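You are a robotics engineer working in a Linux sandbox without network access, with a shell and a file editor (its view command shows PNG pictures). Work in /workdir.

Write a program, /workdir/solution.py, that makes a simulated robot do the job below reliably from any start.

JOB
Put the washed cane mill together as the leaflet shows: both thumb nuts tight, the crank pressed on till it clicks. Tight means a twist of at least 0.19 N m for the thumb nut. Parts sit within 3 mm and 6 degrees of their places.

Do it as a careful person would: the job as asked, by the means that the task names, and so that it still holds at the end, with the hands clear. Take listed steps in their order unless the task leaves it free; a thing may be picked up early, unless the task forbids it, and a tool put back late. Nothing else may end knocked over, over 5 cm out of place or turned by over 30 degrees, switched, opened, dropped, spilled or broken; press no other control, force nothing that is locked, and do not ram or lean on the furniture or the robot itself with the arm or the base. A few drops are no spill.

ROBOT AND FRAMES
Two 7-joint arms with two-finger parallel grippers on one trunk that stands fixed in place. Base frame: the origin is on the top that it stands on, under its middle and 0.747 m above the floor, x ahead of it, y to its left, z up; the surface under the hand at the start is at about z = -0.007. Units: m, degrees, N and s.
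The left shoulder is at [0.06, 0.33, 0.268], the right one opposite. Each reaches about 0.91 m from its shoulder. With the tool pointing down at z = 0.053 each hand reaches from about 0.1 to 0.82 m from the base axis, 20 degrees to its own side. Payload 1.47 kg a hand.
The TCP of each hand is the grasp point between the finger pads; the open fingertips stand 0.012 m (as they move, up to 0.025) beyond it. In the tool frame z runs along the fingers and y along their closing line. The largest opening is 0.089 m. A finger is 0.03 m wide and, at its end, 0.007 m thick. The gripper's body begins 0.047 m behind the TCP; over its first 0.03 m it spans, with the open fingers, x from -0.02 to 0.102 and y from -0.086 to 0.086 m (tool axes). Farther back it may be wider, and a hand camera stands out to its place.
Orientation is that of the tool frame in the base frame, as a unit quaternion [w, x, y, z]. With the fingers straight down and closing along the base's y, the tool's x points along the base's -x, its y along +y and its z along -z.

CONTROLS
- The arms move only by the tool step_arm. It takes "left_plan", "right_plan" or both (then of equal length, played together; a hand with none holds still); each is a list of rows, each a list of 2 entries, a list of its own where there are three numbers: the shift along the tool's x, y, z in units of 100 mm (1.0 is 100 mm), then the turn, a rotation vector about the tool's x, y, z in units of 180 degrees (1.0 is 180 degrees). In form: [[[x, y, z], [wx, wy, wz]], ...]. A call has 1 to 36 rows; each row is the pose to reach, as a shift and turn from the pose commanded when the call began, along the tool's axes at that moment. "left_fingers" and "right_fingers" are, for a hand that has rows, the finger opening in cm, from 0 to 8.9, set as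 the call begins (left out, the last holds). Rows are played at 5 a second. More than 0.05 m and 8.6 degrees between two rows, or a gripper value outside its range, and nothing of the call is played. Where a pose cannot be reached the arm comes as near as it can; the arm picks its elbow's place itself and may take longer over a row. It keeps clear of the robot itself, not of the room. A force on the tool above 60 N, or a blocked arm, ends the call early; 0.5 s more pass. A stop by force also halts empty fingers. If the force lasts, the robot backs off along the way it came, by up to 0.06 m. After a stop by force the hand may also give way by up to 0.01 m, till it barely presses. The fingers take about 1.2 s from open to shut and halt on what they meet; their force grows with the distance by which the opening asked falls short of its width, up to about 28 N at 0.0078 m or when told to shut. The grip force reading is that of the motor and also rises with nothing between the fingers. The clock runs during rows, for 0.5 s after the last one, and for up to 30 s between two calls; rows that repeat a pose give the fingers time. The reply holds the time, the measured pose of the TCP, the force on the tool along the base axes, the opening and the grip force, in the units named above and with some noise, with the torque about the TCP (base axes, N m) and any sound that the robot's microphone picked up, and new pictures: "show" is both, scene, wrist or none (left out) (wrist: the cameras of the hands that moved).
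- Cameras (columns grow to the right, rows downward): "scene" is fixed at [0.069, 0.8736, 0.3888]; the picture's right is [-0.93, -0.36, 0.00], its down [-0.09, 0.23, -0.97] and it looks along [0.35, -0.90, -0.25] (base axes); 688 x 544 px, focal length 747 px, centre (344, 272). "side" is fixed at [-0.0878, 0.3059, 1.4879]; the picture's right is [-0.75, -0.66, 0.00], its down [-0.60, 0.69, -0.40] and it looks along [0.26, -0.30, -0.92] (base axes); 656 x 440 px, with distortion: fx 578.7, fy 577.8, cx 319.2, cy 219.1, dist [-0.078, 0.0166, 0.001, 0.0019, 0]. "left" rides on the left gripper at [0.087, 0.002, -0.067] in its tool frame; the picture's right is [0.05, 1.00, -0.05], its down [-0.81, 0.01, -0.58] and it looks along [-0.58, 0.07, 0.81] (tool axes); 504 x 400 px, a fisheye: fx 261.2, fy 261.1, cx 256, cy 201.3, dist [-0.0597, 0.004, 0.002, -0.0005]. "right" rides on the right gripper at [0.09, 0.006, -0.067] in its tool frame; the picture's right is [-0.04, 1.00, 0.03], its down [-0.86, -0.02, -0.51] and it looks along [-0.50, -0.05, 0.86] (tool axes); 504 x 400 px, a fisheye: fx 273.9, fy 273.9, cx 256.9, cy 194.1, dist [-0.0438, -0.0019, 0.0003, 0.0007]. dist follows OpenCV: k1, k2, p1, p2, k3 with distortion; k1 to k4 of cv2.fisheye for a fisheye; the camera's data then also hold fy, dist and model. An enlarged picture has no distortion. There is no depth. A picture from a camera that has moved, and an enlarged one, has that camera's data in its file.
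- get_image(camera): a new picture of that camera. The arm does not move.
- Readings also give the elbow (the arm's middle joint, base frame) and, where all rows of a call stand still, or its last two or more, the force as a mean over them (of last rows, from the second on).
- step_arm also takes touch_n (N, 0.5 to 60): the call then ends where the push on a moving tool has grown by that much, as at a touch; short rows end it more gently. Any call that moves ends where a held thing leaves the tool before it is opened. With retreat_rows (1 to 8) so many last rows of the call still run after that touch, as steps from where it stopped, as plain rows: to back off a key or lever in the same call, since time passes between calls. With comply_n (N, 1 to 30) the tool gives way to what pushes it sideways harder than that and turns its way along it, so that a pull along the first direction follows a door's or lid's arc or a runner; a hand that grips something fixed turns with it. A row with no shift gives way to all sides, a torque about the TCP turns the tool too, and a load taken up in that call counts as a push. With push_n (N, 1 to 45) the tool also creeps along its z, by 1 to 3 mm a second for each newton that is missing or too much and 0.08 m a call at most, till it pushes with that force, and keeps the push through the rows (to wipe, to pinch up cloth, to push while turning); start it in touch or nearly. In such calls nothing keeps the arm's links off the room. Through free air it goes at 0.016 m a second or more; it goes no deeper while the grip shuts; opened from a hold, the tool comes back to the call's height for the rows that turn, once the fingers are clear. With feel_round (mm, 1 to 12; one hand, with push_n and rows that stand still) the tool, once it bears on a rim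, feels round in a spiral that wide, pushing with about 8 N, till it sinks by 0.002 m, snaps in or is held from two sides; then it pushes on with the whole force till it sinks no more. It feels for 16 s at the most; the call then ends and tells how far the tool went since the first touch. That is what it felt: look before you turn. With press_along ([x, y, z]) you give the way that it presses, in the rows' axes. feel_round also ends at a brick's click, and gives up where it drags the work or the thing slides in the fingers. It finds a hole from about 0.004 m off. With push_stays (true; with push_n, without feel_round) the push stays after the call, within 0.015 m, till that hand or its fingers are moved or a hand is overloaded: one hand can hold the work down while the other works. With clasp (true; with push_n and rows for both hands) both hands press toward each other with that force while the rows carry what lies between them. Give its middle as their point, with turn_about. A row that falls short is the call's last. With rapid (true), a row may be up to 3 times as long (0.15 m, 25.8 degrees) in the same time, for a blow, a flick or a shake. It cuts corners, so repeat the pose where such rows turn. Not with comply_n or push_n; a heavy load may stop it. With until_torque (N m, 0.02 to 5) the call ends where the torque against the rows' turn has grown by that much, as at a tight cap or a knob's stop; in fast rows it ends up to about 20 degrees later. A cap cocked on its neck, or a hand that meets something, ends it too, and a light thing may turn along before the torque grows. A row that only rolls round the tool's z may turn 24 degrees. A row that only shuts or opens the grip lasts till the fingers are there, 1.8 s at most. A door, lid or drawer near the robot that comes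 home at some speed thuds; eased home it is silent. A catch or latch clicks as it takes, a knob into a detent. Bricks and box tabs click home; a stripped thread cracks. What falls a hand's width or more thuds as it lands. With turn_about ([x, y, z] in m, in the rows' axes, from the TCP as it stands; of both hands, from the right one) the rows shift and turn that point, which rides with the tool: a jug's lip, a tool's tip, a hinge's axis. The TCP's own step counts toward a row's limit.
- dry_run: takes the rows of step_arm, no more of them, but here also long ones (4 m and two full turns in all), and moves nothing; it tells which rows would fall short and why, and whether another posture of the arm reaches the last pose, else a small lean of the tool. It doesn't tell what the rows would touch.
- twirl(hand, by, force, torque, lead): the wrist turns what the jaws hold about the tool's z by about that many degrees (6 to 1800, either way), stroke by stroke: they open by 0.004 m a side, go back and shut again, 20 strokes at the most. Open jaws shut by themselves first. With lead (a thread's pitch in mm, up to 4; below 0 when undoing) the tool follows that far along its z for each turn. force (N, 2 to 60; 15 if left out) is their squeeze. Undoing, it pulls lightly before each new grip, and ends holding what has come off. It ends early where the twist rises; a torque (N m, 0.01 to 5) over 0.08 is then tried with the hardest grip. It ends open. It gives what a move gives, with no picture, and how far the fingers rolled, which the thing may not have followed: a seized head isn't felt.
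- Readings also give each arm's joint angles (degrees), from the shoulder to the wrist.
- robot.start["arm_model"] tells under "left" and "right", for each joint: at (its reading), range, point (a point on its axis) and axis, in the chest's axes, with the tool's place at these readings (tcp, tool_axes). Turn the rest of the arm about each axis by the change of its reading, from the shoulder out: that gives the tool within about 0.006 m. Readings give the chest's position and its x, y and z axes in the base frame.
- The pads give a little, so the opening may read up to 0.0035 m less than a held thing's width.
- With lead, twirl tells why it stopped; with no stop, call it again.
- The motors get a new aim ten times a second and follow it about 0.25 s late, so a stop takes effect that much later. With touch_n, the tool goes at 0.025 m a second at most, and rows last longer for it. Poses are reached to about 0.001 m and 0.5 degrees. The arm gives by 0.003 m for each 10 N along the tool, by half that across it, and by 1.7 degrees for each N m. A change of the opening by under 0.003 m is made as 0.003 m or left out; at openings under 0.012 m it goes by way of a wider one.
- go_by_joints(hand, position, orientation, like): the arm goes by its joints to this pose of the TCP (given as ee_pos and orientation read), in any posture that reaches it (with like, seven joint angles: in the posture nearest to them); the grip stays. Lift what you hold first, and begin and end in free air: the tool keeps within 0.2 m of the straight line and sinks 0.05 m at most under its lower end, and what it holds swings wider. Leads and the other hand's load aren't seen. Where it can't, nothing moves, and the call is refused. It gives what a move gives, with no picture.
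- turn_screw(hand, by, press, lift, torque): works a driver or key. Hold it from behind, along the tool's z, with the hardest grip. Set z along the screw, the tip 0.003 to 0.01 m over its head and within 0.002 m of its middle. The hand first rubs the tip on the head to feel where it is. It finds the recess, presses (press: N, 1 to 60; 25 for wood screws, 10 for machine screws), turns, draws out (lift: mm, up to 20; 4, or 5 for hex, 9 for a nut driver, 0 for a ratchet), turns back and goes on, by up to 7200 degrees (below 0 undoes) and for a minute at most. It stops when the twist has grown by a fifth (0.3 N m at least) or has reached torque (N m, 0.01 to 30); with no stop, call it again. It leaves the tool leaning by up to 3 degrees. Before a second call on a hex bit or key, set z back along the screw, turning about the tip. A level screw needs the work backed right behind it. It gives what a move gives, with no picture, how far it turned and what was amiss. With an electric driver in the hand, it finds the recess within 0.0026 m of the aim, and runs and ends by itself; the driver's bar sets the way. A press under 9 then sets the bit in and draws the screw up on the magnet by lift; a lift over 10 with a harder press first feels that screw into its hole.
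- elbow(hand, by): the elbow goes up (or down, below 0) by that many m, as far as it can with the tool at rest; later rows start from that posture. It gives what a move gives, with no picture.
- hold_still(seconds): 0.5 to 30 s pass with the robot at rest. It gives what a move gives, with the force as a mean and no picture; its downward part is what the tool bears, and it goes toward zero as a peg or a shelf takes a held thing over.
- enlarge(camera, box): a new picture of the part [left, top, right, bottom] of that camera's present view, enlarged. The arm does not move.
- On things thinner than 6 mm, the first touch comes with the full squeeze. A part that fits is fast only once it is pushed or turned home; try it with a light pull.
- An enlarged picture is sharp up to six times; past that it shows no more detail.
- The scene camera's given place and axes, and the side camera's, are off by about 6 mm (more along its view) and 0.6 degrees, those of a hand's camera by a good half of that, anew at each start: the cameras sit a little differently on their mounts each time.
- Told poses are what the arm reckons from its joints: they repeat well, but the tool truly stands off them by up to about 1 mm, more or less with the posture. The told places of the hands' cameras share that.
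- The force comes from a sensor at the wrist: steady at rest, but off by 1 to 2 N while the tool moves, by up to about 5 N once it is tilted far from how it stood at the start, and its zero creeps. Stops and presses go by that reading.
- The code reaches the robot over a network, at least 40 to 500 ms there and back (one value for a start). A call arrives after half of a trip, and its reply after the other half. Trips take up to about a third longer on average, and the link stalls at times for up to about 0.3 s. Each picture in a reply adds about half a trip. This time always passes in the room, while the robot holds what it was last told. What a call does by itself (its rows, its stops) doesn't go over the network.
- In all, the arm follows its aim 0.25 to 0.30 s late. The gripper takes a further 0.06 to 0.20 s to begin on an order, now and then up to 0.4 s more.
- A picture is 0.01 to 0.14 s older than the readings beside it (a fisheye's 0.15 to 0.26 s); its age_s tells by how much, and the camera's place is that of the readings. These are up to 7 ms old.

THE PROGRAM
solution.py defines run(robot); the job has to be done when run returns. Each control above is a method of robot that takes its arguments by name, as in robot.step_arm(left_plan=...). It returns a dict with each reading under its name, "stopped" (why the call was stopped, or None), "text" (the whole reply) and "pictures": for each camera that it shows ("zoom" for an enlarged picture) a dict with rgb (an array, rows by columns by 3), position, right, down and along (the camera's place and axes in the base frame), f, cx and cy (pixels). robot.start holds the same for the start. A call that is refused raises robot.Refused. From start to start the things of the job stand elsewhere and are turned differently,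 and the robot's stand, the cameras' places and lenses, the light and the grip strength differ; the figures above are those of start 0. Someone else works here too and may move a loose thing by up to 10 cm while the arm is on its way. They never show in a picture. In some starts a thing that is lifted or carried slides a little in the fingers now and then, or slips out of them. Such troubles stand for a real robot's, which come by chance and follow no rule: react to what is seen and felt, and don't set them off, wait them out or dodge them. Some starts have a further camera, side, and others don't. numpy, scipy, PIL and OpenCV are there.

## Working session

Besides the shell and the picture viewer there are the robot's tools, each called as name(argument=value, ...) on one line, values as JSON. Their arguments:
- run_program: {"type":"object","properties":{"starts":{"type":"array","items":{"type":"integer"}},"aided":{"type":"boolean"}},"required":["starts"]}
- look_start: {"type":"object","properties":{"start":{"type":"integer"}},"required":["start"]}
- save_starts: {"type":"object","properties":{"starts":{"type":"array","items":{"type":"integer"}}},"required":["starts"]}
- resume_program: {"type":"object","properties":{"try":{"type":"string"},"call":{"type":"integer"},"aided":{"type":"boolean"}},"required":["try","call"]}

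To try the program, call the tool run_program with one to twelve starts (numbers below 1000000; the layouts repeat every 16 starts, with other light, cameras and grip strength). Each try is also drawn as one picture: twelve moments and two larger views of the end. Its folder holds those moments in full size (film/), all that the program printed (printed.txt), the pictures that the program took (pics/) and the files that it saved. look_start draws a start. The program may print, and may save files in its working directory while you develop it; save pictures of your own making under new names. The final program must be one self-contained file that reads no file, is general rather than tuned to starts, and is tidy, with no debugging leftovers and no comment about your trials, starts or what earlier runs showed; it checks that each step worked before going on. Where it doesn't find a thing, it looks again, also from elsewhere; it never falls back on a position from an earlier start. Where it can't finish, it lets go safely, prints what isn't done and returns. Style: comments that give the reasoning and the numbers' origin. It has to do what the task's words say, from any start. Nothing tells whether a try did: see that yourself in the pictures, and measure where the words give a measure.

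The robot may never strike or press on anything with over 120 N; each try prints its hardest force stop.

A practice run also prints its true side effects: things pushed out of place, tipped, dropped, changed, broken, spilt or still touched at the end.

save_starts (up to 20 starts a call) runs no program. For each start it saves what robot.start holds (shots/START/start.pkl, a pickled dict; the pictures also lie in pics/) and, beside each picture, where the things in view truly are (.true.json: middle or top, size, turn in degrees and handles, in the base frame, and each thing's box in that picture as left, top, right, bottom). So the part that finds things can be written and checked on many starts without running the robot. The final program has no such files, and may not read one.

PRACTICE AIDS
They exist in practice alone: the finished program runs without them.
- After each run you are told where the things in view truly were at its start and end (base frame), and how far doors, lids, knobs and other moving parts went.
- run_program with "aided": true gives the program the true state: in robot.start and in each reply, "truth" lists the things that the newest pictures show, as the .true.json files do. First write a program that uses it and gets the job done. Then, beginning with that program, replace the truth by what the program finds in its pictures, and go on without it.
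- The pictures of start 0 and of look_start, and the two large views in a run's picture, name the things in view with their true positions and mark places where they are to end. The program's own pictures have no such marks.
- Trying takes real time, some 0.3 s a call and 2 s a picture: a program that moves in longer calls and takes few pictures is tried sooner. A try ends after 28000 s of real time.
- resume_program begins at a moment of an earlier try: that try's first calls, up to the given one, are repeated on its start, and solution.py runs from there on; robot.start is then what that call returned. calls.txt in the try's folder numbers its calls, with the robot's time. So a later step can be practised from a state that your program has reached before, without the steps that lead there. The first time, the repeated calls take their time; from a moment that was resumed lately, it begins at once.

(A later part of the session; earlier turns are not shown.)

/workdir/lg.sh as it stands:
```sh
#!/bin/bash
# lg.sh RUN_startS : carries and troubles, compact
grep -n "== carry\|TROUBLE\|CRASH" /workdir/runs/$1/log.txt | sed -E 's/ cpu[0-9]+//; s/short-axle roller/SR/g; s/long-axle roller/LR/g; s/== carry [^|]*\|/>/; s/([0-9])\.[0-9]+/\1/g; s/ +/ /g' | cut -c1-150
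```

run_program(starts=[33,42,44,45,46,47,48,50,52,59], aided=true)

```text
start 33: the program ran to its end; ended at 1904 s after 944 calls; force stops 0; side effects: none; picture: runs/040_start33/film.png
truly, at the start (base frame, m): short-axle roller middle [0.089, 0.13, 0.053], turned 12.0 degrees; long-axle roller middle [0.219, 0.014, 0.075], turned -109.0 degrees; short-axle roller middle [0.289, 0.553, 0.053], turned -75.0 degrees; flanged bush middle [0.191, 0.316, 0.006], turned 132.0 degrees; flanged bush middle [0.547, 0.375, 0.006], turned 175.0 degrees; flanged bush middle [0.42, 0.178, 0.006], turned -106.0 degrees; flanged bush middle [0.244, 0.308, 0.006], turned -1.0 degrees; flanged bush middle [0.547, 0.487, 0.006], turned -101.0 degrees; flanged bush middle [0.513, 0.005, 0.006], turned -169.0 degrees; mill top plate middle [0.236, -0.216, 0.017], turned -100.0 degrees; feed plate middle [0.368, -0.256, 0.037], turned -91.0 degrees; juice chute middle [0.319, -0.145, 0.011], turned -81.0 degrees; tasting cup middle [0.105, -0.15, 0.012], turned -45.0 degrees; juice strainer middle [0.434, -0.3, 0.01], turned 173.0 degrees; thumb nut middle [0.229, 0.18, 0.004], turned 131.0 degrees; thumb nut middle [0.3, -0.39, 0.004], turned 163.0 degrees
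truly, at the end (base frame, m): short-axle roller middle [0.334, 0.032, 0.092], turned 29.0 degrees; long-axle roller middle [0.34, 0.085, 0.104], turned -78.0 degrees; short-axle roller middle [0.345, 0.139, 0.092], turned -151.0 degrees; flanged bush middle [0.34, 0.086, 0.136], turned 115.0 degrees; flanged bush middle [0.34, 0.086, 0.042], turned 140.0 degrees; flanged bush middle [0.334, 0.032, 0.042], turned -124.0 degrees; flanged bush middle [0.334, 0.032, 0.136], turned -124.0 degrees; flanged bush middle [0.345, 0.139, 0.136], turned 10.0 degrees; flanged bush middle [0.345, 0.139, 0.042], turned -98.0 degrees; mill top plate middle [0.339, 0.086, 0.132], turned -96.0 degrees; feed plate middle [0.299, 0.116, 0.065], turned 84.0 degrees; juice chute middle [0.268, 0.036, 0.04], turned -96.0 degrees; tasting cup middle [0.233, 0.04, 0.016], turned 34.0 degrees; juice strainer middle [0.233, 0.04, 0.03], turned -87.0 degrees; thumb nut middle [0.35, 0.19, 0.145], turned -32.0 degrees; thumb nut middle [0.329, -0.019, 0.145], turned 98.0 degrees

start 42: the program ran to its end; ended at 2279 s after 925 calls; force stops 0; side effects: none; picture: runs/040_start42/film.png
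truly, at the start (base frame, m): short-axle roller middle [0.465, 0.324, 0.047], turned -111.0 degrees; long-axle roller middle [0.223, 0.259, 0.065], turned 136.0 degrees; short-axle roller middle [0.101, 0.148, 0.047], turned 81.0 degrees; flanged bush middle [0.381, 0.251, 0.0], turned -45.0 degrees; flanged bush middle [0.129, 0.001, 0.0], turned -26.0 degrees; flanged bush middle [0.129, 0.07, 0.0], turned 102.0 degrees; flanged bush middle [0.405, 0.172, 0.0], turned -117.0 degrees; flanged bush middle [0.492, 0.127, 0.0], turned -33.0 degrees; flanged bush middle [0.184, 0.332, 0.006], turned 98.0 degrees; mill top plate middle [0.335, -0.289, 0.011], turned -75.0 degrees; feed plate middle [0.478, -0.309, 0.031], turned -82.0 degrees; juice chute middle [0.43, -0.482, 0.0], turned -134.0 degrees; tasting cup middle [0.521, -0.202, 0.009], turned -66.0 degrees; juice strainer middle [0.184, -0.12, 0.0], turned 38.0 degrees; thumb nut middle [0.423, -0.049, -0.002], turned 134.0 degrees; thumb nut middle [0.438, 0.066, -0.002], turned 123.0 degrees
truly, at the end (base frame, m): short-axle roller middle [0.301, 0.074, 0.087], turned -122.0 degrees; long-axle roller middle [0.316, 0.02, 0.099], turned 113.0 degrees; short-axle roller middle [0.33, -0.031, 0.087], turned 84.0 degrees; flanged bush middle [0.301, 0.074, 0.036], turned -31.0 degrees; flanged bush middle [0.316, 0.021, 0.131], turned 46.0 degrees; flanged bush middle [0.33, -0.031, 0.036], turned 125.0 degrees; flanged bush middle [0.329, -0.031, 0.131], turned 149.0 degrees; flanged bush middle [0.316, 0.021, 0.036], turned -32.0 degrees; flanged bush middle [0.301, 0.074, 0.131], turned 85.0 degrees; mill top plate middle [0.315, 0.021, 0.128], turned 105.0 degrees; feed plate middle [0.267, 0.036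, 0.06], turned 105.0 degrees; juice chute middle [0.266, -0.051, 0.034], turned -75.0 degrees; tasting cup middle [0.232, -0.06, 0.01], turned 36.0 degrees; juice strainer middle [0.232, -0.061, 0.024], turned -21.0 degrees; thumb nut middle [0.344, -0.082, 0.141], turned 46.0 degrees; thumb nut middle [0.288, 0.124, 0.141], turned 29.0 degrees

start 44: the program ran to its end; ended at 2126 s after 874 calls; force stops 0; side effects: none; picture: runs/040_start44/film.png
truly, at the start (base frame, m): short-axle roller middle [0.27, 0.263, 0.032], turned -98.0 degrees; long-axle roller middle [0.195, 0.05, 0.068], turned 108.0 degrees; short-axle roller middle [0.539, 0.294, 0.056], turned -80.0 degrees; flanged bush middle [0.327, 0.2, 0.014], turned -4.0 degrees; flanged bush middle [0.422, 0.46, 0.009], turned 41.0 degrees; flanged bush middle [0.16, -0.114, 0.009], turned -158.0 degrees; flanged bush middle [0.224, 0.437, 0.009], turned -54.0 degrees; flanged bush middle [0.293, 0.147, 0.009], turned 36.0 degrees; flanged bush middle [0.517, 0.035, 0.009], turned -44.0 degrees; mill top plate middle [0.262, -0.306, 0.02], turned -91.0 degrees; feed plate middle [0.382, -0.356, 0.04], turned -88.0 degrees; juice chute middle [0.462, -0.296, 0.01], turned -51.0 degrees; tasting cup middle [0.144, -0.216, 0.014], turned 97.0 degrees; juice strainer middle [0.423, -0.535, 0.008], turned -65.0 degrees; thumb nut middle [0.391, -0.259, 0.012], turned 142.0 degrees; thumb nut middle [0.496, -0.182, 0.007], turned 53.0 degrees
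truly, at the end (base frame, m): short-axle roller middle [0.33, -0.058, 0.097], turned 58.0 degrees; long-axle roller middle [0.332, -0.003, 0.109], turned 132.0 degrees; short-axle roller middle [0.332, 0.052, 0.097], turned -121.0 degrees; flanged bush middle [0.332, -0.003, 0.142], turned -46.0 degrees; flanged bush middle [0.333, 0.052, 0.045], turned 115.0 degrees; flanged bush middle [0.33, -0.058, 0.045], turned 151.0 degrees; flanged bush middle [0.332, 0.052, 0.142], turned -143.0 degrees; flanged bush middle [0.33, -0.058, 0.142], turned -26.0 degrees; flanged bush middle [0.331, -0.003, 0.045], turned -46.0 degrees; mill top plate middle [0.331, -0.002, 0.138], turned -91.0 degrees; feed plate middle [0.287, 0.025, 0.069], turned 89.0 degrees; juice chute middle [0.262, -0.059, 0.043], turned -91.0 degrees; tasting cup middle [0.227, -0.058, 0.018], turned -156.0 degrees; juice strainer middle [0.227, -0.058, 0.033], turned 85.0 degrees; thumb nut middle [0.329, -0.111, 0.151], turned -42.0 degrees; thumb nut middle [0.333, 0.106, 0.151], turned -25.0 degrees

start 45: the program ran to its end; ended at 1893 s after 854 calls; force stops 0; side effects: none; picture: runs/040_start45/film.png
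truly, at the start (base frame, m): short-axle roller middle [0.624, 0.317, 0.053], turned 160.0 degrees; long-axle roller middle [0.164, 0.494, 0.064], turned 104.0 degrees; short-axle roller middle [0.361, 0.594, 0.053], turned 118.0 degrees; flanged bush middle [0.097, 0.164, 0.007], turned 55.0 degrees; flanged bush middle [0.271, 0.265, 0.009], turned 123.0 degrees; flanged bush middle [0.469, 0.157, 0.007], turned 52.0 degrees; flanged bush middle [0.329, 0.336, 0.012], turned -93.0 degrees; flanged bush middle [0.57, 0.513, 0.007], turned -10.0 degrees; flanged bush middle [0.242, 0.199, 0.007], turned 130.0 degrees; mill top plate middle [0.259, -0.222, 0.018], turned -115.0 degrees; feed plate middle [0.433, -0.26, 0.037], turned -105.0 degrees; juice chute middle [0.167, -0.172, 0.006], turned -171.0 degrees; tasting cup middle [0.444, -0.419, 0.012], turned -90.0 degrees; juice strainer middle [0.323, -0.364, 0.009], turned -165.0 degrees; thumb nut middle [0.229, -0.004, 0.005], turned -33.0 degrees; thumb nut middle [0.353, -0.073, 0.005], turned 20.0 degrees
truly, at the end (base frame, m): short-axle roller middle [0.373, 0.143, 0.092], turned 133.0 degrees; long-axle roller middle [0.367, 0.092, 0.103], turned 21.0 degrees; short-axle roller middle [0.361, 0.039, 0.092], turned 30.0 degrees; flanged bush middle [0.373, 0.144, 0.135], turned 106.0 degrees; flanged bush middle [0.361, 0.039, 0.135], turned 111.0 degrees; flanged bush middle [0.373, 0.143, 0.042], turned -31.0 degrees; flanged bush middle [0.361, 0.039, 0.042], turned 140.0 degrees; flanged bush middle [0.367, 0.091, 0.042], turned -47.0 degrees; flanged bush middle [0.367, 0.092, 0.135], turned -165.0 degrees; mill top plate middle [0.366, 0.092, 0.131], turned 83.0 degrees; feed plate middle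 [0.327, 0.122, 0.065], turned 83.0 degrees; juice chute middle [0.295, 0.044, 0.04], turned -97.0 degrees; tasting cup middle [0.261, 0.048, 0.016], turned 68.0 degrees; juice strainer middle [0.261, 0.048, 0.03], turned 57.0 degrees; thumb nut middle [0.379, 0.194, 0.144], turned 47.0 degrees; thumb nut middle [0.355, -0.012, 0.15], turned -92.0 degrees
Not done: thumb nut tight on its stud (right)

start 46: the program ran to its end; ended at 2289 s after 1190 calls; force stops 0; side effects: none; picture: runs/040_start46/film.png
truly, at the start (base frame, m): short-axle roller middle [0.562, -0.005, 0.058], turned -143.0 degrees; long-axle roller middle [0.429, 0.414, 0.07], turned -45.0 degrees; short-axle roller middle [0.462, 0.205, 0.058], turned -88.0 degrees; flanged bush middle [0.141, 0.149, 0.009], turned -129.0 degrees; flanged bush middle [0.275, -0.053, 0.009], turned -139.0 degrees; flanged bush middle [0.213, 0.054, 0.009], turned -6.0 degrees; flanged bush middle [0.16, 0.311, 0.013], turned -80.0 degrees; flanged bush middle [0.42, -0.281, 0.015], turned -178.0 degrees; flanged bush middle [0.196, 0.174, 0.009], turned -8.0 degrees; mill top plate middle [0.316, -0.353, 0.021], turned -84.0 degrees; feed plate middle [0.476, -0.395, 0.042], turned -83.0 degrees; juice chute middle [0.415, -0.347, 0.015], turned -46.0 degrees; tasting cup middle [0.131, -0.189, 0.015], turned -70.0 degrees; juice strainer middle [0.417, -0.566, 0.009], turned -11.0 degrees; thumb nut middle [0.23, 0.244, 0.013], turned 76.0 degrees; thumb nut middle [0.453, -0.128, 0.008], turned 42.0 degrees
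truly, at the end (base frame, m): short-axle roller middle [0.34, 0.004, 0.099], turned -125.0 degrees; long-axle roller middle [0.347, -0.051, 0.111], turned -104.0 degrees; short-axle roller middle [0.354, -0.106, 0.099], turned -126.0 degrees; flanged bush middle [0.34, 0.004, 0.144], turned -140.0 degrees; flanged bush middle [0.353, -0.106, 0.046], turned -27.0 degrees; flanged bush middle [0.34, 0.004, 0.046], turned -13.0 degrees; flanged bush middle [0.354, -0.106, 0.144], turned -143.0 degrees; flanged bush middle [0.347, -0.052, 0.046], turned 158.0 degrees; flanged bush middle [0.346, -0.052, 0.144], turned -30.0 degrees; mill top plate middle [0.347, -0.051, 0.14], turned 97.0 degrees; feed plate middle [0.298, -0.029, 0.071], turned 97.0 degrees; juice chute middle [0.286, -0.118, 0.044], turned -83.0 degrees; tasting cup middle [0.25, -0.122, 0.019], turned 18.0 degrees; juice strainer middle [0.25, -0.122, 0.034], turned 88.0 degrees; thumb nut middle [0.23, 0.244, 0.013], turned 76.0 degrees; thumb nut middle [0.333, 0.057, 0.154], turned 167.0 degrees
Not done: thumb nut tight on its stud (right)

start 47: the program ran to its end; ended at 1887 s after 896 calls; force stops 0; side effects: none; picture: runs/040_start47/film.png
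truly, at the start (base frame, m): short-axle roller middle [0.306, 0.056, 0.057], turned -76.0 degrees; long-axle roller middle [0.091, -0.085, 0.063], turned -136.0 degrees; short-axle roller middle [0.389, -0.145, 0.051], turned -74.0 degrees; flanged bush middle [0.347, 0.279, 0.003], turned -114.0 degrees; flanged bush middle [0.192, -0.152, 0.003], turned 37.0 degrees; flanged bush middle [0.232, -0.093, 0.003], turned -76.0 degrees; flanged bush middle [0.086, 0.066, 0.003], turned 59.0 degrees; flanged bush middle [0.086, 0.0, 0.003], turned -5.0 degrees; flanged bush middle [0.507, -0.166, 0.003], turned 175.0 degrees; mill top plate middle [0.25, -0.494, 0.015], turned -103.0 degrees; feed plate middle [0.387, -0.555, 0.035], turned -83.0 degrees; juice chute middle [0.38, -0.636, 0.013], turned 12.0 degrees; tasting cup middle [0.411, -0.245, 0.009], turned -127.0 degrees; juice strainer middle [0.469, -0.351, 0.002], turned -154.0 degrees; thumb nut middle [0.313, -0.489, 0.007], turned 82.0 degrees; thumb nut middle [0.223, -0.713, 0.001], turned -71.0 degrees
truly, at the end (base frame, m): short-axle roller middle [0.324, -0.262, 0.092], turned -108.0 degrees; long-axle roller middle [0.325, -0.206, 0.104], turned 171.0 degrees; short-axle roller middle [0.326, -0.151, 0.092], turned -82.0 degrees; flanged bush middle [0.326, -0.151, 0.04], turned -130.0 degrees; flanged bush middle [0.324, -0.262, 0.138], turned 40.0 degrees; flanged bush middle [0.324, -0.262, 0.04], turned -61.0 degrees; flanged bush middle [0.325, -0.207, 0.138], turned 103.0 degrees; flanged bush middle [0.326, -0.15, 0.138], turned 15.0 degrees; flanged bush middle [0.325, -0.206, 0.04], turned 162.0 degrees; mill top plate middle [0.324, -0.206, 0.134], turned 89.0 degrees; feed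 plate middle [0.28, -0.179, 0.064], turned 89.0 degrees; juice chute middle [0.255, -0.264, 0.038], turned -91.0 degrees; tasting cup middle [0.219, -0.263, 0.013], turned -57.0 degrees; juice strainer middle [0.219, -0.263, 0.028], turned -122.0 degrees; thumb nut middle [0.326, -0.097, 0.147], turned 124.0 degrees; thumb nut middle [0.323, -0.316, 0.147], turned -43.0 degrees

start 48: the program ran to its end; ended at 1974 s after 971 calls; force stops 0; side effects: none; picture: runs/040_start48/film.png
truly, at the start (base frame, m): short-axle roller middle [0.48, -0.138, 0.051], turned -14.0 degrees; long-axle roller middle [0.346, 0.36, 0.063], turned -150.0 degrees; short-axle roller middle [0.139, -0.002, 0.051], turned -66.0 degrees; flanged bush middle [0.22, -0.025, 0.003], turned -8.0 degrees; flanged bush middle [0.244, -0.084, 0.003], turned -116.0 degrees; flanged bush middle [0.543, -0.065, 0.003], turned 47.0 degrees; flanged bush middle [0.424, -0.05, 0.003], turned -96.0 degrees; flanged bush middle [0.48, 0.319, 0.003], turned 169.0 degrees; flanged bush middle [0.585, 0.104, 0.003], turned 61.0 degrees; mill top plate middle [0.201, -0.431, 0.014], turned -91.0 degrees; feed plate middle [0.333, -0.521, 0.035], turned -94.0 degrees; juice chute middle [0.407, -0.661, 0.002], turned -176.0 degrees; tasting cup middle [0.444, -0.415, 0.008], turned -5.0 degrees; juice strainer middle [0.276, -0.66, 0.002], turned -48.0 degrees; thumb nut middle [0.351, -0.389, 0.006], turned -127.0 degrees; thumb nut middle [0.429, -0.552, 0.001], turned -20.0 degrees
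truly, at the end (base frame, m): short-axle roller middle [0.34, -0.083, 0.092], turned -3.0 degrees; long-axle roller middle [0.331, -0.139, 0.104], turned 150.0 degrees; short-axle roller middle [0.322, -0.194, 0.092], turned -79.0 degrees; flanged bush middle [0.331, -0.139, 0.137], turned -28.0 degrees; flanged bush middle [0.34, -0.083, 0.04], turned -80.0 degrees; flanged bush middle [0.331, -0.139, 0.04], turned 35.0 degrees; flanged bush middle [0.34, -0.083, 0.137], turned -76.0 degrees; flanged bush middle [0.322, -0.194, 0.04], turned 100.0 degrees; flanged bush middle [0.322, -0.193, 0.137], turned -66.0 degrees; mill top plate middle [0.33, -0.138, 0.133], turned 81.0 degrees; feed plate middle [0.29, -0.104, 0.064], turned 81.0 degrees; juice chute middle [0.253, -0.185, 0.038], turned -99.0 degrees; tasting cup middle [0.217, -0.179, 0.012], turned -180.0 degrees; juice strainer middle [0.217, -0.179, 0.027], turned 107.0 degrees; thumb nut middle [0.313, -0.246, 0.147], turned 43.0 degrees; thumb nut middle [0.348, -0.03, 0.147], turned -173.0 degrees

start 50: the program ran to its end; ended at 2040 s after 950 calls; force stops 0; side effects: none; picture: runs/040_start50/film.png
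truly, at the start (base frame, m): short-axle roller middle [0.458, 0.131, 0.054], turned 17.0 degrees; long-axle roller middle [0.145, 0.492, 0.066], turned 164.0 degrees; short-axle roller middle [0.384, 0.644, 0.025], turned -177.0 degrees; flanged bush middle [0.53, 0.291, 0.007], turned 176.0 degrees; flanged bush middle [0.571, 0.348, 0.007], turned 29.0 degrees; flanged bush middle [0.321, 0.394, 0.013], turned -143.0 degrees; flanged bush middle [0.452, 0.28, 0.007], turned 107.0 degrees; flanged bush middle [0.493, 0.345, 0.007], turned 115.0 degrees; flanged bush middle [0.195, 0.17, 0.007], turned -81.0 degrees; mill top plate middle [0.273, -0.123, 0.018], turned -85.0 degrees; feed plate middle [0.377, -0.21, 0.038], turned -76.0 degrees; juice chute middle [0.182, -0.108, 0.006], turned 123.0 degrees; tasting cup middle [0.459, -0.39, 0.013], turned 72.0 degrees; juice strainer middle [0.347, -0.366, 0.006], turned -2.0 degrees; thumb nut middle [0.382, 0.047, 0.006], turned 159.0 degrees; thumb nut middle [0.431, 0.205, 0.005], turned 84.0 degrees
truly, at the end (base frame, m): short-axle roller middle [0.334, 0.106, 0.094], turned -136.0 degrees; long-axle roller middle [0.337, 0.162, 0.106], turned 91.0 degrees; short-axle roller middle [0.34, 0.216, 0.094], turned 173.0 degrees; flanged bush middle [0.34, 0.216, 0.043], turned -129.0 degrees; flanged bush middle [0.337, 0.161, 0.043], turned 28.0 degrees; flanged bush middle [0.34, 0.215, 0.139], turned -163.0 degrees; flanged bush middle [0.337, 0.162, 0.139], turned 103.0 degrees; flanged bush middle [0.334, 0.106, 0.043], turned 52.0 degrees; flanged bush middle [0.334, 0.106, 0.139], turned -71.0 degrees; mill top plate middle [0.337, 0.161, 0.135], turned -93.0 degrees; feed plate middle [0.295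, 0.19, 0.067], turned 87.0 degrees; juice chute middle [0.267, 0.108, 0.041], turned -93.0 degrees; tasting cup middle [0.231, 0.11, 0.016], turned -158.0 degrees; juice strainer middle [0.231, 0.11, 0.031], turned 146.0 degrees; thumb nut middle [0.331, 0.054, 0.148], turned 112.0 degrees; thumb nut middle [0.343, 0.268, 0.148], turned -95.0 degrees

start 52: the program ran to its end; ended at 1693 s after 766 calls; force stops 0; side effects: none; picture: runs/040_start52/film.png
truly, at the start (base frame, m): short-axle roller middle [0.301, 0.263, 0.049], turned -180.0 degrees; long-axle roller middle [0.181, 0.257, 0.061], turned 127.0 degrees; short-axle roller middle [0.532, 0.645, 0.049], turned -122.0 degrees; flanged bush middle [0.627, 0.253, 0.001], turned 54.0 degrees; flanged bush middle [0.546, 0.291, 0.001], turned 71.0 degrees; flanged bush middle [0.48, 0.201, 0.001], turned 176.0 degrees; flanged bush middle [0.247, 0.52, 0.001], turned -90.0 degrees; flanged bush middle [0.3, 0.653, 0.001], turned -4.0 degrees; flanged bush middle [0.343, 0.452, 0.007], turned -30.0 degrees; mill top plate middle [0.208, -0.101, 0.013], turned -89.0 degrees; feed plate middle [0.376, -0.193, 0.033], turned -99.0 degrees; juice chute middle [0.439, 0.072, 0.001], turned -168.0 degrees; tasting cup middle [0.292, -0.109, 0.013], turned 96.0 degrees; juice strainer middle [0.228, -0.355, 0.001], turned 160.0 degrees; thumb nut middle [0.469, 0.127, -0.001], turned 79.0 degrees; thumb nut middle [0.373, -0.373, -0.001], turned 176.0 degrees
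truly, at the end (base frame, m): short-axle roller middle [0.345, 0.124, 0.089], turned 148.0 degrees; long-axle roller middle [0.359, 0.177, 0.102], turned 144.0 degrees; short-axle roller middle [0.373, 0.231, 0.089], turned 174.0 degrees; flanged bush middle [0.359, 0.177, 0.038], turned 44.0 degrees; flanged bush middle [0.373, 0.231, 0.038], turned 132.0 degrees; flanged bush middle [0.345, 0.124, 0.038], turned 120.0 degrees; flanged bush middle [0.344, 0.124, 0.134], turned -164.0 degrees; flanged bush middle [0.373, 0.231, 0.134], turned -82.0 degrees; flanged bush middle [0.358, 0.177, 0.134], turned -74.0 degrees; mill top plate middle [0.358, 0.178, 0.13], turned -105.0 degrees; feed plate middle [0.322, 0.215, 0.062], turned 75.0 degrees; juice chute middle [0.278, 0.139, 0.036], turned -105.0 degrees; tasting cup middle [0.244, 0.149, 0.011], turned -125.0 degrees; juice strainer middle [0.244, 0.149, 0.026], turned 11.0 degrees; thumb nut middle [0.386, 0.282, 0.144], turned -36.0 degrees; thumb nut middle [0.331, 0.073, 0.144], turned 90.0 degrees

start 59: the program ran to its end; ended at 2484 s after 1250 calls; force stops 0; side effects: none; picture: runs/040_start59/film.png
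truly, at the start (base frame, m): short-axle roller middle [0.529, -0.226, 0.058], turned 112.0 degrees; long-axle roller middle [0.366, 0.244, 0.071], turned -142.0 degrees; short-axle roller middle [0.509, 0.132, 0.028], turned -92.0 degrees; flanged bush middle [0.099, 0.076, 0.01], turned -19.0 degrees; flanged bush middle [0.119, -0.238, 0.01], turned 124.0 degrees; flanged bush middle [0.447, -0.088, 0.01], turned -24.0 degrees; flanged bush middle [0.461, 0.031, 0.01], turned -155.0 degrees; flanged bush middle [0.1, 0.003, 0.01], turned 113.0 degrees; flanged bush middle [0.224, -0.042, 0.015], turned -26.0 degrees; mill top plate middle [0.227, -0.506, 0.021], turned -95.0 degrees; feed plate middle [0.357, -0.592, 0.042], turned -94.0 degrees; juice chute middle [0.395, -0.758, 0.009], turned 22.0 degrees; tasting cup middle [0.063, -0.516, 0.015], turned 145.0 degrees; juice strainer middle [0.289, -0.573, 0.015], turned -9.0 degrees; thumb nut middle [0.366, -0.189, 0.009], turned 160.0 degrees; thumb nut middle [0.438, -0.331, 0.008], turned 165.0 degrees
truly, at the end (base frame, m): short-axle roller middle [0.316, -0.16, 0.1], turned 142.0 degrees; long-axle roller middle [0.312, -0.218, 0.112], turned 171.0 degrees; short-axle roller middle [0.308, -0.273, 0.1], turned 117.0 degrees; flanged bush middle [0.308, -0.273, 0.047], turned -34.0 degrees; flanged bush middle [0.308, -0.273, 0.146], turned 145.0 degrees; flanged bush middle [0.316, -0.161, 0.047], turned 18.0 degrees; flanged bush middle [0.312, -0.218, 0.047], turned -165.0 degrees; flanged bush middle [0.312, -0.217, 0.146], turned 106.0 degrees; flanged bush middle [0.316, -0.16, 0.146], turned -154.0 degrees; mill top plate middle [0.311, -0.217, 0.142], turned 86.0 degrees; feed plate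 middle [0.268, -0.186, 0.072], turned 86.0 degrees; juice chute middle [0.238, -0.272, 0.045], turned -94.0 degrees; tasting cup middle [0.201, -0.269, 0.019], turned -58.0 degrees; juice strainer middle [0.201, -0.269, 0.035], turned 120.0 degrees; thumb nut middle [0.304, -0.328, 0.156], turned 26.0 degrees; thumb nut middle [0.319, -0.107, 0.156], turned 62.0 degrees
```

```bash
cd /workdir; ./lg.sh 040_start45 | cut -c1-220 | tail -50; echo ------; ./lg.sh 040_start46 | cut -c1-220 | tail -70
```

```text
27:[192s c133] > bush [570 513 6] left cost 6 w 26 lean 0 0 final
50:[287s c164] > bush [468 157 6] left cost 6 w 26 lean 0 0 final
82:[368s c203] > bush [329 335 12] left cost 6 w 26 lean 0 0 final
116:[460s c252] > LR [161 493 62] left cost 5 w 11 lean 15 15 final
136:[520s c278] > SR [623 317 51] left cost 4 w 11 lean 0 0 final
156:[574s c304] > SR [360. 594 52. ] left cost 4 w 11 lean 0 0 final
176:[630s c331] > feed plate [ 433 -259 37] right cost 5 w 47 lean 0 0 final
198:[710s c367] > cup [ 443 -419 13] right cost 4 w 49 lean 0 0 final
218:[770s c394] > strainer [ 324 -364 9] right cost 5 w 52 lean 9 0 final
238:[830s c421] > chute [ 167 -172 8 ] right cost 5 w 26 lean 17 0 final
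261:[896s c453] > top plate [ 258 -222 17] left cost 5 w 39 lean 0 0 final
281:[966s c483] > bush [242 197 6] right cost 6 w 26 lean 0 0 final
313:[1124s c557] > bush [ 97 163 6] left cost 12 w 26 lean 30 30 final
340:[1231s c604] > bush [271 265 8] left cost 16 w 26 lean 41 30 [ 0 -0 -0. ]
352:[1290s c626] > bush [ 140 -100 6] left cost 6 w 26 lean 0 0 final
386:[1377s c675] > thumb nut [228 -3 3] left cost 5 w 28 lean 0 0 final
410:[1564s c706] > thumb nut [353 -72 2] left cost 8 w 28 lean 0 0 final
430:[1618s c731] TROUBLE the thumb nut didn't run down its thread
431:[1618s c732] TROUBLE the thumb nut slipped out of the fingers
433:[1667s c753] TROUBLE the fingers can't get at the thumb nut
434:[1686s c762] TROUBLE the fingers can't get at the thumb nut
435:[1705s c771] TROUBLE the fingers can't get at the thumb nut
436:[1724s c780] TROUBLE the fingers can't get at the thumb nut
437:[1745s c789] TROUBLE the fingers can't get at the thumb nut
438:[1764s c798] TROUBLE the fingers can't get at the thumb nut
439:[1783s c807] TROUBLE the fingers can't get at the thumb nut
440:[1803s c816] TROUBLE the fingers can't get at the thumb nut
441:[1822s c825] TROUBLE the fingers can't get at the thumb nut
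442:[1840s c834] TROUBLE the fingers can't get at the thumb nut
443:[1859s c843] TROUBLE the fingers can't get at the thumb nut
444:[1880s c852] TROUBLE the fingers can't get at the thumb nut
------
27:[139s c131] > bush [ 420 -280 15 ] right cost 6 w 26 lean 0 0 final
58:[240s c179] > bush [213 53 9] right cost 6 w 26 lean 0 0 final
81:[296s c214] > bush [274 -52 9] left cost 7 w 26 lean 0 0 final
103:[363s c250] > LR [428 413 69] left cost 4 w 11 lean 0 0 final
123:[410s c277] > SR [561 -4 56] right cost 4 w 11 lean 0 0 final
143:[466s c307] > SR [462 204 57 ] left cost 4 w 11 lean 0 0 final
163:[524s c338] > feed plate [ 475 -395 41] right cost 5 w 47 lean 0 0 final
193:[597s c381] > cup [ 131 -188 14] right cost 7 w 49 lean 30 29 final
213:[653s c407] > strainer [ 417 -565 9] right cost 6 w 52 lean 0 0 final
233:[703s c434] > chute [ 413 -347 15] right cost 5 w 26 lean 17 0 final
258:[771s c469] > top plate [ 316 -353 20] right cost 4 w 39 lean 0 0 final
278:[820s c496] > bush [196 173 13 ] right cost 7 w 26 lean 0 0 final
300:[877s c532] > bush [141 149 9] right cost 8 w 26 lean 0 0 final
323:[946s c575] > bush [159 310 12] left cost 30 w 26 lean 30 150 [ 0 -0 0]
327:[965s c581] TROUBLE the arm fell short of its aim
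330:[982s c591] > bush [159 310 12] left cost 31 w 18 lean 61 60 [0 0 0]
332:[994s c595] TROUBLE the thumb nut isn't where it was seen
335:[1030s c616] > bush [159 310 12] left cost 31 w 18 lean 61 60 [0 0 0]
337:[1042s c620] TROUBLE the thumb nut isn't where it was seen
340:[1080s c641] > bush [159 310 12] left cost 31 w 18 lean 61 60 [0 0 0]
342:[1093s c645] TROUBLE the thumb nut isn't where it was seen
345:[1180s c683] > bush [159 310 12] left cost 31 w 18 lean 61 60 [0 0 0]
347:[1193s c687] TROUBLE the thumb nut isn't where it was seen
350:[1280s c725] > bush [159 310 12] left cost 31 w 18 lean 61 60 [0 0 0]
365:[1361s c762] > bush [480 340 13] left cost 15 w 26 lean 30 60 [ 0 0 -0. ]
378:[1419s c788] > bush [500 220 9] left cost 6 w 26 lean 0 0 final
400:[1472s c820] > thumb nut [ 453 -127 6] right cost 5 w 28 lean 0 0 final
423:[1752s c872] > thumb nut [203 343 -6] left cost 30 w 28 lean 42 135 [0 0 0]
428:[1780s c883] TROUBLE the thumb nut isn't between the fingers
438:[2051s c1079] TROUBLE the fingers can't get at the thumb nut
439:[2070s c1088] TROUBLE the fingers can't get at the thumb nut
440:[2090s c1097] TROUBLE the fingers can't get at the thumb nut
441:[2110s c1106] TROUBLE the fingers can't get at the thumb nut
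442:[2129s c1115] TROUBLE the fingers can't get at the thumb nut
443:[2149s c1124] TROUBLE the fingers can't get at the thumb nut
444:[2169s c1133] TROUBLE the fingers can't get at the thumb nut
445:[2187s c1142] TROUBLE the fingers can't get at the thumb nut
446:[2206s c1151] TROUBLE the fingers can't get at the thumb nut
447:[2224s c1160] TROUBLE the fingers can't get at the thumb nut
448:[2242s c1169] TROUBLE the fingers can't get at the thumb nut
449:[2261s c1178] TROUBLE the fingers can't get at the thumb nut
450:[2279s c1187] TROUBLE the fingers can't get at the thumb nut
```

```bash
cd /workdir; sed -n 384,434p runs/040_start45/log.txt | cut -c1-260; echo; grep -n "^def \|^    def \|^class " src/j_job.py
```

```text
[1374s c674 cpu139] sits bush 0.95 88 [-0.21  0.5   0.32] 0.7
[1377s c675 cpu139] home [ 0.32 -0.12  0.24] [ 0.02 -0.   -0.01]
[1377s c675 cpu140] == carry thumb nut tight on its stud (left) | thumb nut [228.86  -3.69   3.38] left cost 5.27 w 28.2 lean 0.0 0.04 final
[1383s c680 cpu140] locate thumb nut 0.64 106 [ 0.65  0.35 -0.53] tilt 0.05 z -2.08
[1393s c681 cpu140] home [-0.21  0.44 -0.66] [ 0.09  0.07 -0.07]
[1393s c682 cpu140] locate thumb nut 0.74 112 [0.24 0.4  0.65] tilt 0.11 z -1.43
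[1395s c683 cpu140] home [ 0.55  0.14 -0.01] [ 0.09  0.07 -0.07]
[1399s c685 cpu140] closed 27.2 for 27.6 [0.5 1.  0.6]
[1404s c686 cpu140] home [-0.15  0.34  0.11] [ 0.09  0.07 -0.07]
[1404s c687 cpu140] hold 0.93 70 [ 0.53 -0.29 -0.97] [-0.07  0.52  0.  ]
[1408s c690 cpu140] hold 0.94 71 [ 0.38 -0.   -0.32] [ 0.09  0.22 -0.  ]
[1410s c691 cpu140] home [-0.04 -0.17  0.14] [-0.12 -0.11  0.09]
[1414s c692 cpu140] home [-0.04 -0.67  0.48] [-0.1   0.    0.09]
[1414s c693 cpu140] hold 0.94 71 [ 0.13  0.   -0.15] [-0.   0.1  0. ]
[1414s c694 cpu140] host 0.81 89 [ 0.04  0.28 -0.06]
[1416s c695 cpu140] home [-0.12 -0.48 -0.12] [-0.16 -0.11 -0.  ]
[1416s c695 cpu140] try (0, 0)
[1419s c696 cpu140] in 1.34 [-0.23 -0.56 -0.6 ]
[1421s c697 cpu140] in 1.14 [-0.58 -0.09 -0.29]
[1421s c697 cpu140] twist
[1423s c698 cpu140] pressed 4 [378.5 194.4 173.6] [-1.2  4.3  4.8] [ 0.    0.08 -0.37]
[1428s c702 cpu140] hold 0.94 75 [-0.47  0.01  0.15] [-0.2   0.6   0.02]
[1472s c703 cpu140] twirl None 720.0 [-1.76  0.01  3.42] 
[1524s c704 cpu140] twirl None 1440.0 [-0.46 -0.38  0.52] 
[1561s c705 cpu140] twirl the twist at the wrist rose to the torque asked for 1788.0 [-0.87 -0.72 -1.29] 
[1564s c706 cpu140] home [0.5  0.3  0.25] [ 0.  0. -0.]
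[1564s c706 cpu140] == carry thumb nut tight on its stud (right) | thumb nut [353.91 -72.13   2.83] left cost 8.05 w 28.2 lean 0.0 0.04 final
[1573s c710 cpu140] locate thumb nut 0.67 107 [-2.   -0.27  0.15] tilt 0.15 z -1.96
[1583s c711 cpu140] home [-0.41  0.09 -0.39] [ 0.11 -0.2  -0.3 ]
[1583s c712 cpu140] locate thumb nut 0.71 113 [0.23 0.17 1.9 ] tilt 0.52 z -0.11
[1585s c713 cpu140] home [ 0.06 -0.07  0.21] [0.14 0.21 0.21]
[1588s c715 cpu140] closed 27.6 for 27.6 [0.7 1.  0.2]
[1593s c716 cpu140] home [-0.14  0.43  0.34] [-0.06  0.1   0.21]
[1593s c717 cpu140] hold 0.85 75 [ 0.03 -0.18 -0.2 ] [-0.59 -1.94 -0.07]
[1598s c720 cpu141] hold 0.83 76 [-0.03  0.01 -0.03] [-0.11 -0.1  -0.02]
[1600s c721 cpu141] home [ 0.02 -0.27  0.13] [-0.18  0.34  0.15]
[1604s c722 cpu141] home [-0.08  0.13 -0.45] [-0.02 -0.12  0.16]
[1604s c723 cpu141] hold 0.81 76 [-0.02  0.    0.01] [-0.08  0.04 -0.01]
[1604s c724 cpu141] host 0.7 412 [-0.23 -0.08  0.65]
[1606s c725 cpu141] home [ 0.25  0.22 -0.11] [-0.04  0.08  0.2 ]
[1606s c725 cpu141] try (0, 0)
[1609s c726 cpu141] in -0.16 [-0.   0.   0.1]
[1609s c727 cpu141] hold 0.79 76 [-0.16  0.    0.05] [ 0.06 -0.82  0.02]
[1613s c729 cpu141] home [0.26 0.84 0.24] [ 0.18 -0.06  0.01]
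[1616s c730 cpu141] twirl the jaws are shut, and hold nothing 0.0 [ 0.51  0.94 10.79] 
[1618s c731 cpu141] undo 0.0 0.18
[1618s c731 cpu141] TROUBLE the thumb nut didn't run down its thread
[1618s c732 cpu141] TROUBLE the thumb nut slipped out of the fingers
[1631s c744 cpu162] found thumb nut 0.59 [560.76 -83.08   4.35] tilt 75.1
[1667s c753 cpu168] TROUBLE the fingers can't get at the thumb nut
[1686s c762 cpu175] TROUBLE the fingers can't get at the thumb nut

16:class Job(Crew):
17:    def __init__(self, robot):
22:    def goal(self, step):
26:    def choose(self, step):
60:    def locate(self, part, view=None):
82:    def take(self, carry):
123:    def shove(self, carry):
134:    def measure_hold(self, arm):
157:    def held_costs(self, arm, stops, slack):
162:    def best_pose(self, arm, stops, slack=0.0012):
168:    def bring(self, arm, stops, slack=0.0012):
177:    def let_go(self, arm):
182:    def set_down(self, arm, stops, slack=0.002):
201:    def withdraw(self, arm):
211:    def as_seen(self, arm, step, T):
225:    def fit_part(self, arm, step, stop):
254:    def lower(self, arm, aim, home, unloaded):
263:    def twists(self, arm, T):
270:    def work_in(self, arm, step, place):
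290:    def insert(self, arm, step, T):
310:    def screw_on(self, arm, place):
339:    def press_on(self, arm, place):
365:    def set_crank(self, arm, crank, place, grasp):
383:    def seat_bush(self):
420:    def views_round(self, part, sides=(-50, 50), slope=0.6, radius=0):
424:    def sits(self, part, place, views):
438:    def advance(self, step):
457:    def clear_hands(self):
467:    def attempt(self, *actions):
480:    def park_both(self):
485:    def look_round(self):
491:    def assemble(self):
501:    def finish(self):
509:def run(robot):
```

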